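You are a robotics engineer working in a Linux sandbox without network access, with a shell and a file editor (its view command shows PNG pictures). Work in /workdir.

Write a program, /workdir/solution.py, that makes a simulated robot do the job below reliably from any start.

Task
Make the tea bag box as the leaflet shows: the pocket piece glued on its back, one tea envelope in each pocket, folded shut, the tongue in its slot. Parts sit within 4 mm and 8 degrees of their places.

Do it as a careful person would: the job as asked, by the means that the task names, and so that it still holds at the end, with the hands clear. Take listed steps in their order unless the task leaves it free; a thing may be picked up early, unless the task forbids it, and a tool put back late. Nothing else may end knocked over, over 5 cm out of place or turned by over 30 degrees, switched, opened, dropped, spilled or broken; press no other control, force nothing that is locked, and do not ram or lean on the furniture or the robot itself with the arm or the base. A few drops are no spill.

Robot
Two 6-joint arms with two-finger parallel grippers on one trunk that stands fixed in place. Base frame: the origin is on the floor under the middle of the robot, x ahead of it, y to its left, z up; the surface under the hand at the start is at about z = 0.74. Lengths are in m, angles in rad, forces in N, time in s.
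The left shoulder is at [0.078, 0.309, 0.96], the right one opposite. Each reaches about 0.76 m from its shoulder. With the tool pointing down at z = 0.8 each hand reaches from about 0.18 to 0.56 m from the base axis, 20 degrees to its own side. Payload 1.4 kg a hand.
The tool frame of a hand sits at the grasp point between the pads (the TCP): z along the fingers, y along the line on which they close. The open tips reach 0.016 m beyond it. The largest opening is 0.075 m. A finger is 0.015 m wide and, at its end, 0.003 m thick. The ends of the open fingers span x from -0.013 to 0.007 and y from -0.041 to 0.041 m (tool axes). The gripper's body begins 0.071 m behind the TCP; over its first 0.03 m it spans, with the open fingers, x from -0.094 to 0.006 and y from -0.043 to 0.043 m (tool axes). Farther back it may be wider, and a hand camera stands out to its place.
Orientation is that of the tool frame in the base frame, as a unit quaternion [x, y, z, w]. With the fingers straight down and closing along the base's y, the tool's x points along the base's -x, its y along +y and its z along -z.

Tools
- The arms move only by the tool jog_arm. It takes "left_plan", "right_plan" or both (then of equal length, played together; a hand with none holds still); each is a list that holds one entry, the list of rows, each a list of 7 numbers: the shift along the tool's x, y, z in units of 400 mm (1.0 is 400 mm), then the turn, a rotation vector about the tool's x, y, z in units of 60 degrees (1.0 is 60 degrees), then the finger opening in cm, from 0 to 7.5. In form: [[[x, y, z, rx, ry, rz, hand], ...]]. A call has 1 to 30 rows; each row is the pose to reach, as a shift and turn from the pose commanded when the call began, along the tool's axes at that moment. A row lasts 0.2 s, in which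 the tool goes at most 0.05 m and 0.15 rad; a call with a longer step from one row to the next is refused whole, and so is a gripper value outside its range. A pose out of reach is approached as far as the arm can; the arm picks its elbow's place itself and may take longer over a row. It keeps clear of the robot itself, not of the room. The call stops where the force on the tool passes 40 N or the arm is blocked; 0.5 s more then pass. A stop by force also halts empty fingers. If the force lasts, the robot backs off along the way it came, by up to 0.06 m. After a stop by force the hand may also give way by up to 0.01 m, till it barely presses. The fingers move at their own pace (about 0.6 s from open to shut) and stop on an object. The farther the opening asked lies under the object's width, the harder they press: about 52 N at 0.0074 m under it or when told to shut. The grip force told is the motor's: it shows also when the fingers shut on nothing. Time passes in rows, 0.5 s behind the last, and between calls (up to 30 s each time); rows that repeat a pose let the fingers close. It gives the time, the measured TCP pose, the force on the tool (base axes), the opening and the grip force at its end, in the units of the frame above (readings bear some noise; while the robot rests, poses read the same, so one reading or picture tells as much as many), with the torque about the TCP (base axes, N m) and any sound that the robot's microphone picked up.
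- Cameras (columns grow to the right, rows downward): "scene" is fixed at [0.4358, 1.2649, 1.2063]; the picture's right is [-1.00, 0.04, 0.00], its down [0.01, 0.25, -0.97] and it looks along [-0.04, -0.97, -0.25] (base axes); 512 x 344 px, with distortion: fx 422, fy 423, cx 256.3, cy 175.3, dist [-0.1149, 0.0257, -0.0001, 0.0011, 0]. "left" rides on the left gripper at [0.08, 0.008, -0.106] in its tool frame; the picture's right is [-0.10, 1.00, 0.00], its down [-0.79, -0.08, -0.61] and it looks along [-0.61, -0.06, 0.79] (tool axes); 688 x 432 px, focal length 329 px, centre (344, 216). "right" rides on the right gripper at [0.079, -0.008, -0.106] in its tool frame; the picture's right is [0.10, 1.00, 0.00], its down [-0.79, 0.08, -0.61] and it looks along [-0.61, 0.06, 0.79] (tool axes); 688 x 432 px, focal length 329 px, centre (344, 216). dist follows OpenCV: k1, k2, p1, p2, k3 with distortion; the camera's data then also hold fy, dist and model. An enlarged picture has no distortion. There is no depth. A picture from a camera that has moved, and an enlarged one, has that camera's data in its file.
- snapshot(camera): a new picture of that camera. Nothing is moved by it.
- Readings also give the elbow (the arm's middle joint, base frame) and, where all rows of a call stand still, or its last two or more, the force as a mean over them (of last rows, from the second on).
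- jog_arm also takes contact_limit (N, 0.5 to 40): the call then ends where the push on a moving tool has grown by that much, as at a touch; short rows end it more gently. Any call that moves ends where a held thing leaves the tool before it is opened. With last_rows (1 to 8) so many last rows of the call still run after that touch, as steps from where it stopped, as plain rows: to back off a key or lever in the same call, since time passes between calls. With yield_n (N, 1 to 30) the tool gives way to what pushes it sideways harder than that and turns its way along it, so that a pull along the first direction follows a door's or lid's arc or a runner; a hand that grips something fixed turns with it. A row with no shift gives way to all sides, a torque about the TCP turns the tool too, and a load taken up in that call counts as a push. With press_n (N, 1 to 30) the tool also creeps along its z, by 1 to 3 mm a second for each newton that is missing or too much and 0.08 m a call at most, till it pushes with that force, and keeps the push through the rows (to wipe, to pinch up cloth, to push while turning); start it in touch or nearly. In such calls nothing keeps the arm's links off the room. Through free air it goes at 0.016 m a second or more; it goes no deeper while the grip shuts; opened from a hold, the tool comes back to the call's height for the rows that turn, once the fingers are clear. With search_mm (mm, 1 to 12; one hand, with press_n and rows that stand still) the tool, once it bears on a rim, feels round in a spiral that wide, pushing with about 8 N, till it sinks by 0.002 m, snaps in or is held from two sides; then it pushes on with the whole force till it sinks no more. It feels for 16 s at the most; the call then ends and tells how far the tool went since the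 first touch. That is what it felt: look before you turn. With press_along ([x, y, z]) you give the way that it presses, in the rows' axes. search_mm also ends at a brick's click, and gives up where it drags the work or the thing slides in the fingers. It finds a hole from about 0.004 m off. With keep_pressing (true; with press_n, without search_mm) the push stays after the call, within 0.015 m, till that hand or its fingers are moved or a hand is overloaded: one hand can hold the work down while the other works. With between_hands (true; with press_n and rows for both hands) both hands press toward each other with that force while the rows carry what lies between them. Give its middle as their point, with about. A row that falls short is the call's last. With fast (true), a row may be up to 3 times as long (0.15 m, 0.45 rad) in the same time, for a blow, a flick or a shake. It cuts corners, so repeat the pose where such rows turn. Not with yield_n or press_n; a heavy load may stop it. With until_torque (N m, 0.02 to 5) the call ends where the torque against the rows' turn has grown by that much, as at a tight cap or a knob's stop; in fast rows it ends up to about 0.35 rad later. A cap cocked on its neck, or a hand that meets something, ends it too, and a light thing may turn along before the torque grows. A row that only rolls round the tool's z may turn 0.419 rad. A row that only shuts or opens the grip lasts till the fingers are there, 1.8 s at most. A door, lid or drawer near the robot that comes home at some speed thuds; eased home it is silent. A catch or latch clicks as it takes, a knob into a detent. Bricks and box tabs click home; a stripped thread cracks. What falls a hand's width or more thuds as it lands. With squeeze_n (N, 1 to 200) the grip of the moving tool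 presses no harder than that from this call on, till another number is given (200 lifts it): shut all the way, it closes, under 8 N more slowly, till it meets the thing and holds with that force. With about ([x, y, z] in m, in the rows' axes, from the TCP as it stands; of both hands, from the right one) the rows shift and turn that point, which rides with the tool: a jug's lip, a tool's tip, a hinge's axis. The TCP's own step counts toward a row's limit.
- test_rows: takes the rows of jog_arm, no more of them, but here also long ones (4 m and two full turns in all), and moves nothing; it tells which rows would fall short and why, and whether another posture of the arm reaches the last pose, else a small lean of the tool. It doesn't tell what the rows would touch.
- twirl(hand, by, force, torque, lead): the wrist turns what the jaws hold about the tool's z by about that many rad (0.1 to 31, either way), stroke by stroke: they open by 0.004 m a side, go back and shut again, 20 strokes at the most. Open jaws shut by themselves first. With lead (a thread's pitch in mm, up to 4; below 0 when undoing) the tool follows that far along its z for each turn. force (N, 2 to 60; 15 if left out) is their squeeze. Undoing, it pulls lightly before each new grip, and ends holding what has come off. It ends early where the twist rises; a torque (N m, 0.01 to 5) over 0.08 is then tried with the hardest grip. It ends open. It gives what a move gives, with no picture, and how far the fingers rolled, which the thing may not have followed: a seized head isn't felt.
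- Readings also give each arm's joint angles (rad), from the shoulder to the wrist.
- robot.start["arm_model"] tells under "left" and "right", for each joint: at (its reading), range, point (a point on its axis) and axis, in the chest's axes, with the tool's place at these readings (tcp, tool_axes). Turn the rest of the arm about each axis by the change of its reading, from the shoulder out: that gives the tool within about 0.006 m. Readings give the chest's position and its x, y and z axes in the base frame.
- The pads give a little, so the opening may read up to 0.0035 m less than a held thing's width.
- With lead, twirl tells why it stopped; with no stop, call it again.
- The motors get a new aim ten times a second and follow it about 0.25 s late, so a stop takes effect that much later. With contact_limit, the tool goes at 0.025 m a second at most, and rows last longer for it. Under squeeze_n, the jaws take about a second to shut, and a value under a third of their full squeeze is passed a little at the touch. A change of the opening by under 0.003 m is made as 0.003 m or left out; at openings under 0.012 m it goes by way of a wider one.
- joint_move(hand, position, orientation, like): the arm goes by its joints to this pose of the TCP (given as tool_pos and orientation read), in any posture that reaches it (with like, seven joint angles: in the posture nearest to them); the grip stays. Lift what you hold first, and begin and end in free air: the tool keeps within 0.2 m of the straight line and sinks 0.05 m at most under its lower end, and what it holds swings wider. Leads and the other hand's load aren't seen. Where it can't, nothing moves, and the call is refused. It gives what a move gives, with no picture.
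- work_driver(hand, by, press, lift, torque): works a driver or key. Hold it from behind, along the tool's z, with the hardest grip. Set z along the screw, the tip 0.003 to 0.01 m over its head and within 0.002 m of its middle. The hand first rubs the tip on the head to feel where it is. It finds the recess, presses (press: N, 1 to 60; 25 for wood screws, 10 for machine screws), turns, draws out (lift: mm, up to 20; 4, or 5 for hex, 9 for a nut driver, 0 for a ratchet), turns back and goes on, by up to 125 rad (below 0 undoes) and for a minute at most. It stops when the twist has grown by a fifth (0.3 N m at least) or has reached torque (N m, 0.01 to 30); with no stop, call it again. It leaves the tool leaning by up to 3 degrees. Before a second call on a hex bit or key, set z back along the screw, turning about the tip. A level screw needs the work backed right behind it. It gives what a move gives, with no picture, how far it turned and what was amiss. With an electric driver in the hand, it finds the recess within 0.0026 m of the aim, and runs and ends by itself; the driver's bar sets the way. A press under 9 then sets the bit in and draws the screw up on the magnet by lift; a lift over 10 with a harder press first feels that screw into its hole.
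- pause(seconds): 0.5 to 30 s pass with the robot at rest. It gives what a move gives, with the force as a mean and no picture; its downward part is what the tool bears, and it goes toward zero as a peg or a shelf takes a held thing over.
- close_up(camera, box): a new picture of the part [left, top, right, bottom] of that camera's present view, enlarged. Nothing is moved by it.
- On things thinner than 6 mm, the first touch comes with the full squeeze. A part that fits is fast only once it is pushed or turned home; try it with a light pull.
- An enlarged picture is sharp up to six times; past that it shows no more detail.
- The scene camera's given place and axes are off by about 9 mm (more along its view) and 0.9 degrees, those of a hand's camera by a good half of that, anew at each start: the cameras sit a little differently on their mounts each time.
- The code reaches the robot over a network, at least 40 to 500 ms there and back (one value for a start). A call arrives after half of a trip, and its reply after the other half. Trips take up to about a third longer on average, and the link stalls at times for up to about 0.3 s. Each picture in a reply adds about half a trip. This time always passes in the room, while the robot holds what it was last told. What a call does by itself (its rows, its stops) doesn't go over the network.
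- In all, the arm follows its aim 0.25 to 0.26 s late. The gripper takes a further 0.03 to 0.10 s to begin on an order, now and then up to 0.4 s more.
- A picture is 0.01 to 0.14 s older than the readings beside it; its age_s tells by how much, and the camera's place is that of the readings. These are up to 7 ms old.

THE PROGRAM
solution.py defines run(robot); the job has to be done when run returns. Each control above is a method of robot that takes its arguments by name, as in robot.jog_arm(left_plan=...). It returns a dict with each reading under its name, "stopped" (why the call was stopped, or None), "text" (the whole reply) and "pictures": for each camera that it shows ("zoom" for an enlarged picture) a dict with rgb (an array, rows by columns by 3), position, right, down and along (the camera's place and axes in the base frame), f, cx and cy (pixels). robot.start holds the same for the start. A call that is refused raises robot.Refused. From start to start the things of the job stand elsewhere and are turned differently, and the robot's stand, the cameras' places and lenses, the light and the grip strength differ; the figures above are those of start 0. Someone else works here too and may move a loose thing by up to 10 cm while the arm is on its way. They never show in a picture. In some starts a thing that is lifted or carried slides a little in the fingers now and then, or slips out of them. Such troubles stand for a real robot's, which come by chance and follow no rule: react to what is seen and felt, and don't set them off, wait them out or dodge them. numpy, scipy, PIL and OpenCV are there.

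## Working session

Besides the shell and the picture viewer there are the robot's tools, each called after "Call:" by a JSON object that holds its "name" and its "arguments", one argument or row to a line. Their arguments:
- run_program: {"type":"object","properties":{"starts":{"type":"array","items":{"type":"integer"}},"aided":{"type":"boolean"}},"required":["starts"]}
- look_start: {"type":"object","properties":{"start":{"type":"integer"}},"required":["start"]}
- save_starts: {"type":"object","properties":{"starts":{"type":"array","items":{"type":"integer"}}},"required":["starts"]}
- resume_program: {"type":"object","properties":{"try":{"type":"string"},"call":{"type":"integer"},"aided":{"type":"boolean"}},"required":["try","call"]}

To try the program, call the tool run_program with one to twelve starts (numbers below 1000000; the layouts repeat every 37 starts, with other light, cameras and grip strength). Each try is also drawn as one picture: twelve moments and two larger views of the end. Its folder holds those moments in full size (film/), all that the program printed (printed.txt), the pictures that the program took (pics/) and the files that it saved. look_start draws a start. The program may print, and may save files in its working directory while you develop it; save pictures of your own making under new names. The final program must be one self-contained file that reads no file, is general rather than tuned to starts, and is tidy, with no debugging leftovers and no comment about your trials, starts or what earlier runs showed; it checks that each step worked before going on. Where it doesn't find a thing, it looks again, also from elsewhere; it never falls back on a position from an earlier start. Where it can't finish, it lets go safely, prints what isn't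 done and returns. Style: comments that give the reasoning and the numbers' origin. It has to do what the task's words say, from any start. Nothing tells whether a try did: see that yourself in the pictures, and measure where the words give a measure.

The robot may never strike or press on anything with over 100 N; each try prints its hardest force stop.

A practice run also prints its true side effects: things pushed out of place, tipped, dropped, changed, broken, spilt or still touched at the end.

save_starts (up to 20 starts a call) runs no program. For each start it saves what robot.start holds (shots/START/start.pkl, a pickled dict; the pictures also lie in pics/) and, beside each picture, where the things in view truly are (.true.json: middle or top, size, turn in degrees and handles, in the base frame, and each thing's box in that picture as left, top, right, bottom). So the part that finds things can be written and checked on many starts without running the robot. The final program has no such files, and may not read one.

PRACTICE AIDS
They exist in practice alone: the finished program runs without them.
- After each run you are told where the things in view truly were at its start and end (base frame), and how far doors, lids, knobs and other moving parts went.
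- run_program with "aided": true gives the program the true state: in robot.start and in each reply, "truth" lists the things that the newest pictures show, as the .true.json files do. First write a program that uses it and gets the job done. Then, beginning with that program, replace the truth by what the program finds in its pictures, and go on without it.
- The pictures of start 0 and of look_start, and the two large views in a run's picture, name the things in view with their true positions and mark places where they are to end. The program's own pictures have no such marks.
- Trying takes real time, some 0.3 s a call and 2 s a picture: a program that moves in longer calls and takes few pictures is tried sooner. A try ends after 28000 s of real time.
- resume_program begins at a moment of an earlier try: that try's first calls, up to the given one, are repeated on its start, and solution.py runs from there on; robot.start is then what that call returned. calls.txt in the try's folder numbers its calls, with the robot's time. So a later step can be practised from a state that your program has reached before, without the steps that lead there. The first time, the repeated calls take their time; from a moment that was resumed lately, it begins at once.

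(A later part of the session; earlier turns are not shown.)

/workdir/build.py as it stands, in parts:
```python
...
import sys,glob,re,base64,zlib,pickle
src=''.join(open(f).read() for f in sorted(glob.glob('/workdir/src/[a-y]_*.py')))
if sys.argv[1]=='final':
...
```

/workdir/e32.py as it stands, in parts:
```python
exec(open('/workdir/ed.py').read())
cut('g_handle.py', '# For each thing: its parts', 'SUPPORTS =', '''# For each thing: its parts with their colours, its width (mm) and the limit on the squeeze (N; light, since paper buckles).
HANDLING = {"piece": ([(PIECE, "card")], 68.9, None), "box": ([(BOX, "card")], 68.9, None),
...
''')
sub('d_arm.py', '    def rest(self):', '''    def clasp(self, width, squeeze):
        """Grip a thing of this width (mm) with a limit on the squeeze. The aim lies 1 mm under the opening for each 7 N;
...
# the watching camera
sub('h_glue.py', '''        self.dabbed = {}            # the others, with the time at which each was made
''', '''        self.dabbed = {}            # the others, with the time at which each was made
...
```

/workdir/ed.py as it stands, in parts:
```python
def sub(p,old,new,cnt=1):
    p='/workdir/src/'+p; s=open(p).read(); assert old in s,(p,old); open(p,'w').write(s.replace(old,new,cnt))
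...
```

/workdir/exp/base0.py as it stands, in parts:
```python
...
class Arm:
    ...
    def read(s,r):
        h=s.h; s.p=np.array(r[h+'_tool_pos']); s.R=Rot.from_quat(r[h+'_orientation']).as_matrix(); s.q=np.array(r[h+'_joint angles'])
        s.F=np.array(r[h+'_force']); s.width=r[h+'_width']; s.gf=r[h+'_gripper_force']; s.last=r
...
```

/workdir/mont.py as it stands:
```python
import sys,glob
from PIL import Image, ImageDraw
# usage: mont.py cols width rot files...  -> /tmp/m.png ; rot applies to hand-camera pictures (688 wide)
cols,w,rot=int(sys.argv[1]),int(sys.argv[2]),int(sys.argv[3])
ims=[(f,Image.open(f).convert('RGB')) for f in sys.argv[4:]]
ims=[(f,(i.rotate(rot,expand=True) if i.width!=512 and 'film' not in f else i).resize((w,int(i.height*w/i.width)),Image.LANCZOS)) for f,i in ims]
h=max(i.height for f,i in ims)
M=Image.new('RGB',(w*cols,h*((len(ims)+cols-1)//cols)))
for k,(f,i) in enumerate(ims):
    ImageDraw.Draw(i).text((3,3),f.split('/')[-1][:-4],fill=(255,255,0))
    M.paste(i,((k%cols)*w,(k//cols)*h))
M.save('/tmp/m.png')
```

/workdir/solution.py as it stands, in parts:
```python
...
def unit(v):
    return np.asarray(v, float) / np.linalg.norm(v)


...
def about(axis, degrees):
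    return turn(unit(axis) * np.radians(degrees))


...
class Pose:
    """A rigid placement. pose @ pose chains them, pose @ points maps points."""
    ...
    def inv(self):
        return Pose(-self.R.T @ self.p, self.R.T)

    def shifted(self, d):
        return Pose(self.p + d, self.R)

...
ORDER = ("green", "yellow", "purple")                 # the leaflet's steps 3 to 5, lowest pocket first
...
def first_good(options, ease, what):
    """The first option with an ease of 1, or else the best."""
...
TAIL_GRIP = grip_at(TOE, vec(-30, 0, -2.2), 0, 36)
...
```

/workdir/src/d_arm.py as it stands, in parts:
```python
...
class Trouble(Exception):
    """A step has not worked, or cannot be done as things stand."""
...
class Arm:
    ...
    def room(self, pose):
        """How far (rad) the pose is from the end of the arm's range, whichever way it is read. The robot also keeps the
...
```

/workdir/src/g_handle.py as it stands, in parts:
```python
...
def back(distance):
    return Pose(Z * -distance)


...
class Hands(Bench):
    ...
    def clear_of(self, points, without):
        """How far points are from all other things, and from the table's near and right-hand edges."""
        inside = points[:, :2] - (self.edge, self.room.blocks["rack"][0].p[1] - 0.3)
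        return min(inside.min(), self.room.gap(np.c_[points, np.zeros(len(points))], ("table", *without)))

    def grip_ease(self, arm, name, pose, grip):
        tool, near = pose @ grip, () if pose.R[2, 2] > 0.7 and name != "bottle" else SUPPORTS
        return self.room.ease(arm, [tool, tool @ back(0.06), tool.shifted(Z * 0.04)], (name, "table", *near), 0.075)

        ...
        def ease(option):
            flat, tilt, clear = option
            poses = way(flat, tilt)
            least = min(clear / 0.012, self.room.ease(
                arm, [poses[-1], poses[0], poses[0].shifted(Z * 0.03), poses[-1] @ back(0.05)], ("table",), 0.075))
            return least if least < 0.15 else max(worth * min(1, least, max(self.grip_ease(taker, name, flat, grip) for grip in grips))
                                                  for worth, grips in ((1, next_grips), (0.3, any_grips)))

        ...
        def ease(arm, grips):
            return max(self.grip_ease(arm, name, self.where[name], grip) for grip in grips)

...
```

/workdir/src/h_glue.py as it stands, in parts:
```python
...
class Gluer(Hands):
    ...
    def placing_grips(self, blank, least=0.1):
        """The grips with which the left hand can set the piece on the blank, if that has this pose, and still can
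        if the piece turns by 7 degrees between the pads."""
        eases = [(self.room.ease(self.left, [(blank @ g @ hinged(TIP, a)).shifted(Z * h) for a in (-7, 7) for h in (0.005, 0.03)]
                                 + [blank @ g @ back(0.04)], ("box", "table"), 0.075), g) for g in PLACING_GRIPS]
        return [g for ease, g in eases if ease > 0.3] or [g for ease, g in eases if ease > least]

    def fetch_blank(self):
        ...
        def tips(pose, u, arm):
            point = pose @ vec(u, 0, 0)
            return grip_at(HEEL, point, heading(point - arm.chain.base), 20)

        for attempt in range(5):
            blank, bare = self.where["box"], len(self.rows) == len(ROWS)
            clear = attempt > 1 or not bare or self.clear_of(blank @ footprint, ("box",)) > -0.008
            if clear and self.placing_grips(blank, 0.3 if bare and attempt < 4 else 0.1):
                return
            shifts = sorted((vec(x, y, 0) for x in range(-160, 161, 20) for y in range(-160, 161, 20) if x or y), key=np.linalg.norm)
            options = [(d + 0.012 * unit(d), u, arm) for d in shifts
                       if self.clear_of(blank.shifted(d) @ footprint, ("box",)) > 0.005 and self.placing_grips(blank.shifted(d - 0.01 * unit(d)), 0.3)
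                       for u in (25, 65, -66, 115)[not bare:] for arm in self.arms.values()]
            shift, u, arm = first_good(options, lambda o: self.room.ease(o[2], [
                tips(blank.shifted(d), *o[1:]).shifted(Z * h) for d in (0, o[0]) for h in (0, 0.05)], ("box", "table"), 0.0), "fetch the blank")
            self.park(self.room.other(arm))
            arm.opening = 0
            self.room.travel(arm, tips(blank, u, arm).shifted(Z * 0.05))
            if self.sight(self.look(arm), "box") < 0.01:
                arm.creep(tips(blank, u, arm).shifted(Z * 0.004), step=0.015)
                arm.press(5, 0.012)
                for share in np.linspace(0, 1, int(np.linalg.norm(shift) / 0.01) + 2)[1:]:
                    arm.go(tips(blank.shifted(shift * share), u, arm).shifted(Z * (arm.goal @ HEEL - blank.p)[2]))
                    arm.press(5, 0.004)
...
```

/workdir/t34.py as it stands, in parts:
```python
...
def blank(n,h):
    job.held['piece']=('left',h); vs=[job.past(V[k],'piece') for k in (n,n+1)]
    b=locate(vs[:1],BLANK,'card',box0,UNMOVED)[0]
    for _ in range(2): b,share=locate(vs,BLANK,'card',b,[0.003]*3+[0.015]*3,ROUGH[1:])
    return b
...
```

```bash
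cd /workdir; cat > e33.py <<'EOF'
exec(open('/workdir/ed.py').read())
import shutil
for f in ('g_handle.py', 'd_arm.py'):
    shutil.copy('/workdir/src_ctx23_a/' + f, '/workdir/src/' + f)
sub('g_handle.py', '''        return self.room.ease(arm, [tool, tool @ back(0.06)''', '''        if name in ORDER and grip.R[0, 2] > 0.5 and self.at_mouths(pose):
            near = ("box",)
        return self.room.ease(arm, [tool, tool @ back(0.06)''')
sub('g_handle.py', '''    def grip_ease(self''', '''    def at_mouths(self, pose):
        """Whether an envelope lies on the blank with its nose toward the pockets, as one does that has slipped on its
        way in. Its tail is then as free for the fingers as it is when it is put in."""
        inside = self.where["box"].inv() @ pose
        return -0.075 < inside.p[0] < -0.015 and abs(inside.p[1]) < 0.015 and inside.R[0, 0] > 0.9

    def grip_ease(self''')
sub('h_glue.py', '''            options = [(d + 0.012 * unit(d), u, arm) for d in shifts
                       if self.clear_of(blank.shifted(d) @ footprint, ("box",)) > 0.005 and self.placing_grips(blank.shifted(d - 0.01 * unit(d)), 0.3)
                       for u in (25, 65, -66, 115)[not bare:] for arm in self.arms.values()]
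            shift, u, arm = first_good(options, lambda o: self.room.ease(o[2], [
                tips(blank.shifted(d), *o[1:]).shifted(Z * h) for d in (0, o[0]) for h in (0, 0.05)], ("box", "table"), 0.0), "fetch the blank")
''', '''            # Where there is little room, the blank stays if it can be reached at all, or else a tighter place will do.
            for gap, least in ((0.005, 0.3), (-0.008, 0.3), (-0.008, 0.1)):
                options = [(d + 0.012 * unit(d), u, arm) for d in shifts
                           if self.clear_of(blank.shifted(d) @ footprint, ("box",)) > gap
                           and self.placing_grips(blank.shifted(d - 0.01 * unit(d)), least)
                           for u in (25, 65, -66, 115)[not bare:] for arm in self.arms.values()]
                with contextlib.suppress(Trouble):
                    shift, u, arm = first_good(options, lambda o: self.room.ease(o[2], [
                        tips(blank.shifted(d), *o[1:]).shifted(Z * h) for d in (0, o[0]) for h in (0, 0.05)], ("box", "table"), 0.0), "fetch the blank")
                    break
                if self.placing_grips(blank):
                    return
            else:
                raise Trouble("there is no room to fetch the blank")
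''')
EOF
python3 e33.py && python3 build.py final && cp solution.py final_v4.py && python3 - <<'EOF'
import solution as s, numpy as np
print(s.TAIL_GRIP.R[0,2], [round(g.R[0,2],2) for g in s.FLAT_GRIPS], [round(g.R[0,2],2) for g in s.RACK_GRIPS])
class J: where={"box": s.Pose(np.array([.388,-.082,.741]), s.about(s.Z,82))}
print(s.Hands.at_mouths(J, s.Pose(np.array([.382,-.119,.747]), s.about(s.Z,83))), s.Hands.at_mouths(J, s.Pose(np.array([.405,-.346,.782]), s.about(s.Z,83))))
EOF
diff final_v2.py solution.py | grep -c '^[<>]'; grep -c -E "DEV|DEBUG|pinch\(" solution.py
```

```text
0.5877852522924731 [np.float64(0.17), np.float64(-0.17), np.float64(0.42), np.float64(-0.42), np.float64(0.0), np.float64(0.0)] [np.float64(0.77), np.float64(0.82), np.float64(0.87), np.float64(0.91), np.float64(0.95), np.float64(0.98), np.float64(1.0), np.float64(0.99)]
True False
91
0
```

Call:
{"name": "run_program", "arguments": {
  "starts": [203,201,225,228,232,234]
}}

```text
start 203: the program ran to its end; ended at 1324 s after 1039 calls; force stops 0; side effects: none; picture: runs/138_start203/film.png
truly, at the start (base frame, m): tea bag box middle [0.357, 0.061, 0.741], turned 107.0 degrees; pleated pocket piece middle [0.279, 0.31, 0.792], turned -74.0 degrees; tea envelope middle [0.41, -0.249, 0.782], turned -99.0 degrees; tea envelope middle [0.233, -0.22, 0.782], turned -99.0 degrees; tea envelope middle [0.322, -0.235, 0.782], turned -99.0 degrees; tea bag box top middle [0.294, 0.042, 0.741], turned to 0.0 degrees (shut 90.0, open 0.0); tea bag box flap middle [0.261, 0.032, 0.741], turned to 0.0 degrees (shut 90.0, open 0.0); tea bag box bottom middle [0.419, 0.08, 0.741], turned to 0.0 degrees (shut 90.0, open 0.0); tea bag box tongue middle [0.242,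 0.026, 0.741], turned to 0.0 degrees (shut 90.0, open 0.0); tea bag box front middle [0.48, 0.099, 0.741], turned to 0.0 degrees (shut 90.0, open 0.0); sachet board middle [0.322, -0.235, 0.753], turned -99.0 degrees; craft glue middle [0.417, 0.349, 0.814], turned -74.0 degrees; glue board middle [0.335, 0.326, 0.765], turned -74.0 degrees; leaflet middle [0.664, -0.002, 0.873], turned -98.0 degrees
truly, at the end (base frame, m): tea bag box middle [0.378, 0.023, 0.741], turned -6.0 degrees; pleated pocket piece middle [0.379, 0.023, 0.759], turned -6.0 degrees; tea envelope middle [0.378, 0.015, 0.763], turned -6.0 degrees; craft glue middle [0.416, 0.349, 0.814], turned -74.0 degrees; glue board middle [0.335, 0.326, 0.765], turned -74.0 degrees; sachet board middle [0.322, -0.235, 0.753], turned -99.0 degrees; tea towel middle [0.526, 0.567, 0.761], its own corners [[0.407, 0.638, 0.747], [0.407, 0.482, 0.759], [0.643, 0.496, 0.747], [0.643, 0.637, 0.747]], 32% lying open; linen tray middle [0.525, 0.565, 0.76], turned -90.0 degrees; tea bag box top middle [0.383, 0.07, 0.761], turned to 87.7 degrees (shut 90.0, open 0.0); tea bag box flap middle [0.382, 0.056, 0.78], turned to 94.6 degrees (shut 90.0, open 0.0); tea bag box tongue middle [0.38, 0.04, 0.775], turned to 85.8 degrees (shut 90.0, open 0.0); tea bag box front middle [0.378, 0.022, 0.778], turned to 89.4 degrees (shut 90.0, open 0.0); tea bag box bottom middle [0.373, -0.022, 0.76], turned to 91.3 degrees (shut 90.0, open 0.0)
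truly, parts that move: tea bag box top turns from 90 (shut) to 0 (open) degrees: 0 at the start, 0 to 91.5 on the way, 87.7 at the end; tea bag box flap turns from 90 (shut) to 0 (open) degrees: 0 at the start, -1.3 to 94.6 on the way, 94.6 at the end; tea bag box bottom turns from 90 (shut) to 0 (open) degrees: 0 at the start, 0 to 91.4 on the way, 91.3 at the end; tea bag box tongue turns from 90 (shut) to 0 (open) degrees: 0 at the start, 0 to 170.6 on the way, 85.8 at the end; tea bag box front turns from 90 (shut) to 0 (open) degrees: 0 at the start, -0.4 to 89.7 on the way, 89.4 at the end
The box is made.

start 201: the program ran to its end; ended at 1243 s after 1200 calls; force stops 0; side effects: none; picture: runs/138_start201/film.png
truly, at the start (base frame, m): tea bag box middle [0.474, -0.082, 0.741], turned 53.0 degrees; pleated pocket piece middle [0.413, 0.212, 0.792], turned -66.0 degrees; tea envelope middle [0.583, -0.325, 0.782], turned -83.0 degrees; tea envelope middle [0.405, -0.346, 0.782], turned -83.0 degrees; tea envelope middle [0.494, -0.335, 0.782], turned -83.0 degrees; tea bag box tongue middle [0.378, -0.01, 0.741], turned to 0.0 degrees (shut 90.0, open 0.0); tea bag box flap middle [0.394, -0.021, 0.741], turned to 0.0 degrees (shut 90.0, open 0.0); tea bag box top middle [0.421, -0.042, 0.741], turned to 0.0 degrees (shut 90.0, open 0.0); glue board middle [0.466, 0.236, 0.765], turned -66.0 degrees; tea bag box bottom middle [0.526, -0.122, 0.741], turned to 0.0 degrees (shut 90.0, open 0.0); craft glue middle [0.543, 0.271, 0.814], turned -66.0 degrees; tea bag box front middle [0.576, -0.16, 0.741], turned to 0.0 degrees (shut 90.0, open 0.0); sachet board middle [0.494, -0.335, 0.753], turned -83.0 degrees
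truly, at the end (base frame, m): tea bag box middle [0.381, -0.056, 0.741], turned 16.0 degrees; pleated pocket piece middle [0.381, -0.056, 0.759], turned 16.0 degrees; tea envelope middle [0.383, -0.065, 0.763], turned 16.0 degrees; sachet board middle [0.494, -0.335, 0.753], turned -83.0 degrees; craft glue middle [0.544, 0.27, 0.814], turned -67.0 degrees; glue board middle [0.466, 0.236, 0.765], turned -66.0 degrees; tea bag box bottom middle [0.393, -0.1, 0.76], turned to 90.5 degrees (shut 90.0, open 0.0); tea bag box front middle [0.381, -0.057, 0.778], turned to 90.2 degrees (shut 90.0, open 0.0); tea bag box tongue middle [0.377, -0.041, 0.775], turned to 92.4 degrees (shut 90.0, open 0.0); tea bag box flap middle [0.372, -0.027, 0.78], turned to 90.4 degrees (shut 90.0, open 0.0); tea bag box top middle [0.368, -0.012, 0.761], turned to 91.9 degrees (shut 90.0, open 0.0)
truly, parts that move: tea bag box tongue turns from 90 (shut) to 0 (open) degrees: 0 at the start, 0 to 170.4 on the way, 92.4 at the end; tea bag box flap turns from 90 (shut) to 0 (open) degrees: 0 at the start, -0.7 to 90.4 on the way, 90.4 at the end; tea bag box top turns from 90 (shut) to 0 (open) degrees: 0 at the start, 0 to 92.3 on the way, 91.9 at the end; tea bag box bottom turns from 90 (shut) to 0 (open) degrees: 0 at the start, 0 to 90.7 on the way, 90.5 at the end; tea bag box front turns from 90 (shut) to 0 (open) degrees: 0 at the start, 0 to 90.3 on the way, 90.2 at the end
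The box is made.

start 225: the program ran to its end; ended at 1637 s after 1193 calls; force stops 0; side effects: none; picture: runs/138_start225/film.png
truly, at the start (base frame, m): tea bag box middle [0.497, 0.048, 0.741], turned -164.0 degrees; pleated pocket piece middle [0.431, 0.317, 0.792], turned -71.0 degrees; tea envelope middle [0.573, -0.21, 0.782], turned -97.0 degrees; tea envelope middle [0.395, -0.188, 0.782], turned -97.0 degrees; tea envelope middle [0.484, -0.199, 0.782], turned -97.0 degrees; sachet board middle [0.484, -0.199, 0.753], turned -97.0 degrees; craft glue middle [0.566, 0.362, 0.814], turned -71.0 degrees; glue board middle [0.486, 0.335, 0.765], turned -71.0 degrees; tea bag box flap middle [0.524, -0.049, 0.741], turned to 0.0 degrees (shut 90.0, open 0.0); tea bag box top middle [0.515, -0.015, 0.741], turned to 0.0 degrees (shut 90.0, open 0.0); tea towel middle [0.676, 0.567, 0.761], its own corners [[0.557, 0.638, 0.747], [0.557, 0.482, 0.759], [0.793, 0.496, 0.747], [0.793, 0.637, 0.747]], 32% lying open; linen tray middle [0.675, 0.565, 0.76], turned -90.0 degrees; tea bag box bottom middle [0.479, 0.111, 0.741], turned to 0.0 degrees (shut 90.0, open 0.0); tea bag box front middle [0.462, 0.172, 0.741], turned to 0.0 degrees (shut 90.0, open 0.0)
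truly, at the end (base frame, m): tea bag box middle [0.388, 0.051, 0.741], turned 13.0 degrees; pleated pocket piece middle [0.386, 0.051, 0.759], turned 13.0 degrees; tea envelope middle [0.39, 0.042, 0.763], turned 13.0 degrees; glue board middle [0.486, 0.335, 0.765], turned -71.0 degrees; craft glue middle [0.567, 0.362, 0.814], turned -72.0 degrees; sachet board middle [0.484, -0.199, 0.753], turned -97.0 degrees; tea bag box top middle [0.378, 0.095, 0.761], turned to 90.9 degrees (shut 90.0, open 0.0); tea bag box flap middle [0.381, 0.08, 0.78], turned to 90.6 degrees (shut 90.0, open 0.0); tea bag box tongue middle [0.384, 0.066, 0.776], turned to 95.5 degrees (shut 90.0, open 0.0); tea bag box front middle [0.388, 0.05, 0.778], turned to 89.1 degrees (shut 90.0, open 0.0)
truly, parts that move: tea bag box flap turns from 90 (shut) to 0 (open) degrees: 0 at the start, -1.1 to 90.6 on the way, 90.6 at the end; tea bag box top turns from 90 (shut) to 0 (open) degrees: 0 at the start, 0 to 91.3 on the way, 90.9 at the end; tea bag box bottom turns from 90 (shut) to 0 (open) degrees: 0 at the start, 0 to 91.7 on the way, 91.6 at the end; tea bag box front turns from 90 (shut) to 0 (open) degrees: 0 at the start, -0.1 to 89.2 on the way, 89.1 at the end; tea bag box tongue turns from 90 (shut) to 0 (open) degrees: 0 at the start, 0 to 170.9 on the way, 95.5 at the end
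The box is made.

start 228: the program ran to its end; ended at 1409 s after 1326 calls; force stops 0; side effects: none; picture: runs/138_start228/film.png
truly, at the start (base frame, m): tea bag box middle [0.51, 0.035, 0.741], turned -47.0 degrees; pleated pocket piece middle [0.454, 0.349, 0.792], turned -91.0 degrees; tea envelope middle [0.565, -0.205, 0.782], turned -85.0 degrees; tea envelope middle [0.385, -0.22, 0.782], turned -85.0 degrees; tea envelope middle [0.475, -0.212, 0.782], turned -85.0 degrees; tea bag box bottom middle [0.463, -0.01, 0.741], turned to 0.0 degrees (shut 90.0, open 0.0); tea bag box front middle [0.417, -0.053, 0.741], turned to 0.0 degrees (shut 90.0, open 0.0); tea bag box top middle [0.558, 0.08, 0.741], turned to 0.0 degrees (shut 90.0, open 0.0); tea bag box flap middle [0.584, 0.104, 0.741], turned to 0.0 degrees (shut 90.0, open 0.0); tea bag box tongue middle [0.598, 0.118, 0.741], turned to 0.0 degrees (shut 90.0, open 0.0); glue board middle [0.512, 0.348, 0.765], turned -91.0 degrees; craft glue middle [0.597, 0.346, 0.814], turned -91.0 degrees; sachet board middle [0.475, -0.212, 0.753], turned -85.0 degrees
truly, at the end (base frame, m): tea bag box middle [0.352, 0.063, 0.741], turned 178.0 degrees; pleated pocket piece middle [0.351, 0.063, 0.759], turned 178.0 degrees; tea envelope middle [0.354, 0.072, 0.754], turned 178.0 degrees; tea envelope middle [0.352, 0.072, 0.763], turned 178.0 degrees; glue board middle [0.512, 0.348, 0.765], turned -91.0 degrees; sachet board middle [0.475, -0.212, 0.753], turned -85.0 degrees; craft glue middle [0.598, 0.345, 0.814], turned -94.0 degrees; tea bag box bottom middle [0.353, 0.109, 0.76], turned to 91.1 degrees (shut 90.0, open 0.0); tea bag box front middle [0.352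, 0.064, 0.778], turned to 89.6 degrees (shut 90.0, open 0.0); tea bag box tongue middle [0.351, 0.048, 0.777], turned to 95.5 degrees (shut 90.0, open 0.0); tea bag box flap middle [0.351, 0.033, 0.781], turned to 87.7 degrees (shut 90.0, open 0.0); tea bag box top middle [0.35, 0.018, 0.761], turned to 91.5 degrees (shut 90.0, open 0.0)
truly, parts that move: tea bag box bottom turns from 90 (shut) to 0 (open) degrees: 0 at the start, 0 to 91.3 on the way, 91.1 at the end; tea bag box front turns from 90 (shut) to 0 (open) degrees: 0 at the start, 0 to 89.9 on the way, 89.6 at the end; tea bag box top turns from 90 (shut) to 0 (open) degrees: 0 at the start, 0 to 91.8 on the way, 91.5 at the end; tea bag box flap turns from 90 (shut) to 0 (open) degrees: 0 at the start, -1 to 87.7 on the way, 87.7 at the end; tea bag box tongue turns from 90 (shut) to 0 (open) degrees: 0 at the start, 0 to 170.2 on the way, 95.5 at the end
The box is made.

start 232: the program ran to its end; ended at 953 s after 690 calls; force stops 0; side effects: cozy pockets on the floor; cozy green on the floor; picture: runs/138_start232/film.png
truly, at the start (base frame, m): tea bag box middle [0.523, 0.105, 0.741], turned 83.0 degrees; pleated pocket piece middle [0.49, 0.435, 0.792], turned -116.0 degrees; tea envelope middle [0.625, -0.125, 0.782], turned -87.0 degrees; tea envelope middle [0.446, -0.135, 0.782], turned -87.0 degrees; tea envelope middle [0.536, -0.13, 0.782], turned -87.0 degrees; tea bag box tongue middle [0.404, 0.119, 0.741], turned to 0.0 degrees (shut 90.0, open 0.0); tea bag box flap middle [0.423, 0.117, 0.741], turned to 0.0 degrees (shut 90.0, open 0.0); tea bag box top middle [0.458, 0.113, 0.741], turned to 0.0 degrees (shut 90.0, open 0.0); tea bag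 box bottom middle [0.588, 0.097, 0.741], turned to 0.0 degrees (shut 90.0, open 0.0); craft glue middle [0.618, 0.373, 0.814], turned -116.0 degrees; glue board middle [0.542, 0.409, 0.765], turned -116.0 degrees
truly, at the end (base frame, m): tea bag box middle [0.062, -0.358, 0.036], turned 104.0 degrees; pleated pocket piece middle [0.062, -0.358, 0.018], turned 104.0 degrees; tea envelope middle [0.186, -0.373, 0.002], turned 82.0 degrees; tea envelope middle [0.446, -0.135, 0.782], turned -87.0 degrees; tea envelope middle [0.536, -0.13, 0.782], turned -87.0 degrees; glue board middle [0.542, 0.409, 0.765], turned -116.0 degrees; craft glue middle [0.619, 0.373, 0.814], turned -113.0 degrees; sachet board middle [0.536, -0.13, 0.753], turned -87.0 degrees
truly, parts that move: tea bag box tongue turns from 90 (shut) to 0 (open) degrees: 0 at the start, 0 to 0.1 on the way, 0.1 at the end; tea bag box flap turns from 90 (shut) to 0 (open) degrees: 0 at the start, 0 to 3.6 on the way, 1.3 at the end; tea bag box top turns from 90 (shut) to 0 (open) degrees: 0 at the start, 0 to 27.6 on the way, 8.7 at the end; tea bag box bottom turns from 90 (shut) to 0 (open) degrees: 0 at the start, 0 to 3.4 on the way, 3.4 at the end; tea bag box front turns from 90 (shut) to 0 (open) degrees: 0 at the start, 0 to 0.9 on the way, 0.9 at the end
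Trying to put the green envelope in: the green envelope has not gone into its pocket.
Trying to put the green envelope in: the box is not to be seen.
Trying to put the green envelope in: the box is not to be seen.
Trying to put the green envelope in: the box is not to be seen.
Trying to put the green envelope in: the box is not to be seen.
Not done: put the green envelope in; put the yellow envelope in; put the purple envelope in; slide the envelopes home; fold the box shut.

start 234: the program ran to its end; ended at 1254 s after 1138 calls; force stops 0; side effects: none; picture: runs/138_start234/film.png
truly, at the start (base frame, m): tea bag box middle [0.358, 0.093, 0.741], turned 175.0 degrees; pleated pocket piece middle [0.262, 0.395, 0.792], turned -104.0 degrees; tea envelope middle [0.425, -0.164, 0.782], turned -89.0 degrees; tea envelope middle [0.245, -0.167, 0.782], turned -89.0 degrees; tea envelope middle [0.335, -0.165, 0.782], turned -89.0 degrees; tea bag box bottom middle [0.364, 0.158, 0.741], turned to 0.0 degrees (shut 90.0, open 0.0); tea bag box front middle [0.37, 0.221, 0.741], turned to 0.0 degrees (shut 90.0, open 0.0); sachet board middle [0.335, -0.165, 0.753], turned -89.0 degrees; tea bag box top middle [0.352, 0.028, 0.741], turned to 0.0 degrees (shut 90.0, open 0.0); tea bag box flap middle [0.348, -0.007, 0.741], turned to 0.0 degrees (shut 90.0, open 0.0); tea bag box tongue middle [0.347, -0.026, 0.741], turned to 0.0 degrees (shut 90.0, open 0.0); craft glue middle [0.4, 0.36, 0.814], turned -104.0 degrees; glue board middle [0.318, 0.381, 0.765], turned -104.0 degrees; leaflet middle [0.637, -0.022, 0.873], turned -99.0 degrees
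truly, at the end (base frame, m): tea bag box middle [0.294, 0.111, 0.741], turned -176.0 degrees; pleated pocket piece middle [0.295, 0.111, 0.759], turned -176.0 degrees; tea envelope middle [0.294, 0.12, 0.763], turned -176.0 degrees; craft glue middle [0.401, 0.36, 0.814], turned -104.0 degrees; glue board middle [0.318, 0.381, 0.765], turned -104.0 degrees; tea bag box bottom middle [0.291, 0.157, 0.76], turned to 91.4 degrees (shut 90.0, open 0.0); sachet board middle [0.335, -0.165, 0.753], turned -89.0 degrees; tea bag box front middle [0.294, 0.112, 0.778], turned to 89.3 degrees (shut 90.0, open 0.0); tea bag box tongue middle [0.296, 0.093, 0.775], turned to 88.5 degrees (shut 90.0, open 0.0); tea bag box flap middle [0.297, 0.078, 0.78], turned to 94.7 degrees (shut 90.0, open 0.0); tea bag box top middle [0.298, 0.064, 0.761], turned to 87.6 degrees (shut 90.0, open 0.0); tea towel middle [0.526, 0.617, 0.761], its own corners [[0.407, 0.688, 0.747], [0.407, 0.532, 0.759], [0.643, 0.546, 0.747], [0.643, 0.687, 0.747]], 32% lying open; linen tray middle [0.525, 0.615, 0.76], turned -90.0 degrees
truly, parts that move: tea bag box bottom turns from 90 (shut) to 0 (open) degrees: 0 at the start, 0 to 91.5 on the way, 91.4 at the end; tea bag box front turns from 90 (shut) to 0 (open) degrees: 0 at the start, 0 to 89.5 on the way, 89.3 at the end; tea bag box top turns from 90 (shut) to 0 (open) degrees: 0 at the start, 0 to 91.5 on the way, 87.6 at the end; tea bag box flap turns from 90 (shut) to 0 (open) degrees: 0 at the start, -0.9 to 94.8 on the way, 94.7 at the end; tea bag box tongue turns from 90 (shut) to 0 (open) degrees: 0 at the start, 0 to 169.4 on the way, 88.5 at the end
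The box is made.
```

View /workdir/runs/138_start232/film.png

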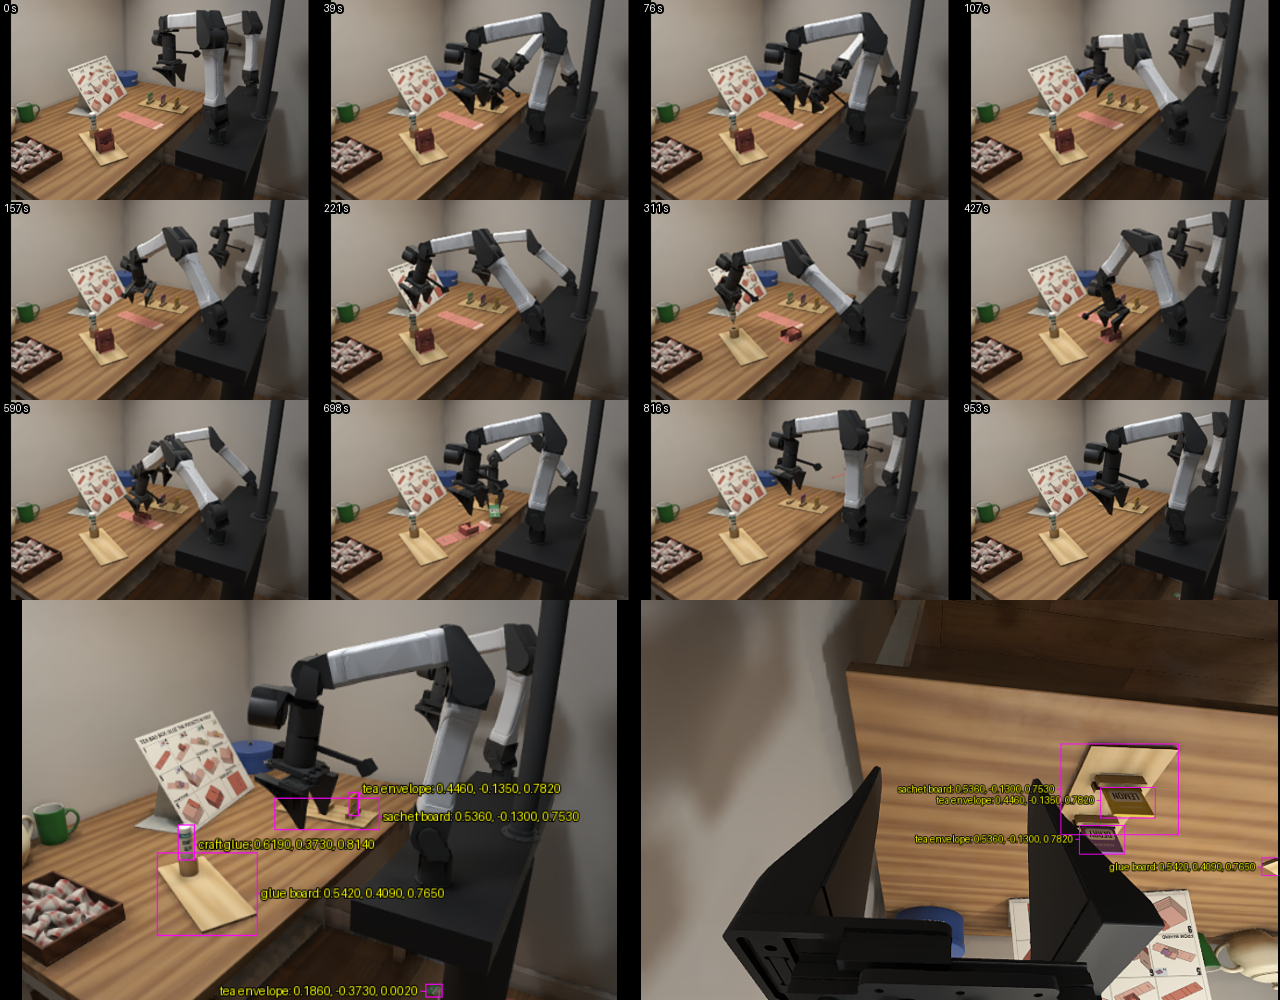

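```bash
cd /workdir; cmp solution.py final_v4.py && echo "solution.py = version of run 138"; grep -n -E "DEV|DEBUG|open\(|pickle|truth" solution.py | head; grep -n "^import\|^from\|^def run" solution.py; cd runs/138_start232/pics; f=$(ls | grep png | sort -n | tail -60); echo $f | sed 's/.png//g'; python3 /workdir/mont.py 5 370 0 $(ls | grep -E "right.png" | sort -n | awk -F_ '$1>500' | head -15)
```

```text
solution.py = version of run 138
12:import contextlib
13:import copy
14:import itertools
16:import cv2
17:import numpy as np
18:from scipy.ndimage import gaussian_filter1d, map_coordinates
19:from scipy.optimize import least_squares
20:from scipy.spatial.transform import Rotation
2579:def run(robot):
438_zoom 439_zoom 440_zoom 446_left 447_zoom 450_right 451_zoom 452_zoom 453_zoom 460_left 461_zoom 463_right 464_zoom 465_zoom 466_zoom 470_left 471_zoom 474_right 475_zoom 476_zoom 477_zoom 485_left 491_left 503_left 507_left 516_left 519_left 524_right 534_right 541_right 549_right 560_right 565_right 570_right 577_right 595_right 604_right 612_right 617_right 633_right 648_left 653_left 657_left 660_left 663_left 673_left 677_left 680_left 684_left 688_left 697_left 700_left 704_left 707_left 711_left 722_left 725_left 728_left 731_left 735_left
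```

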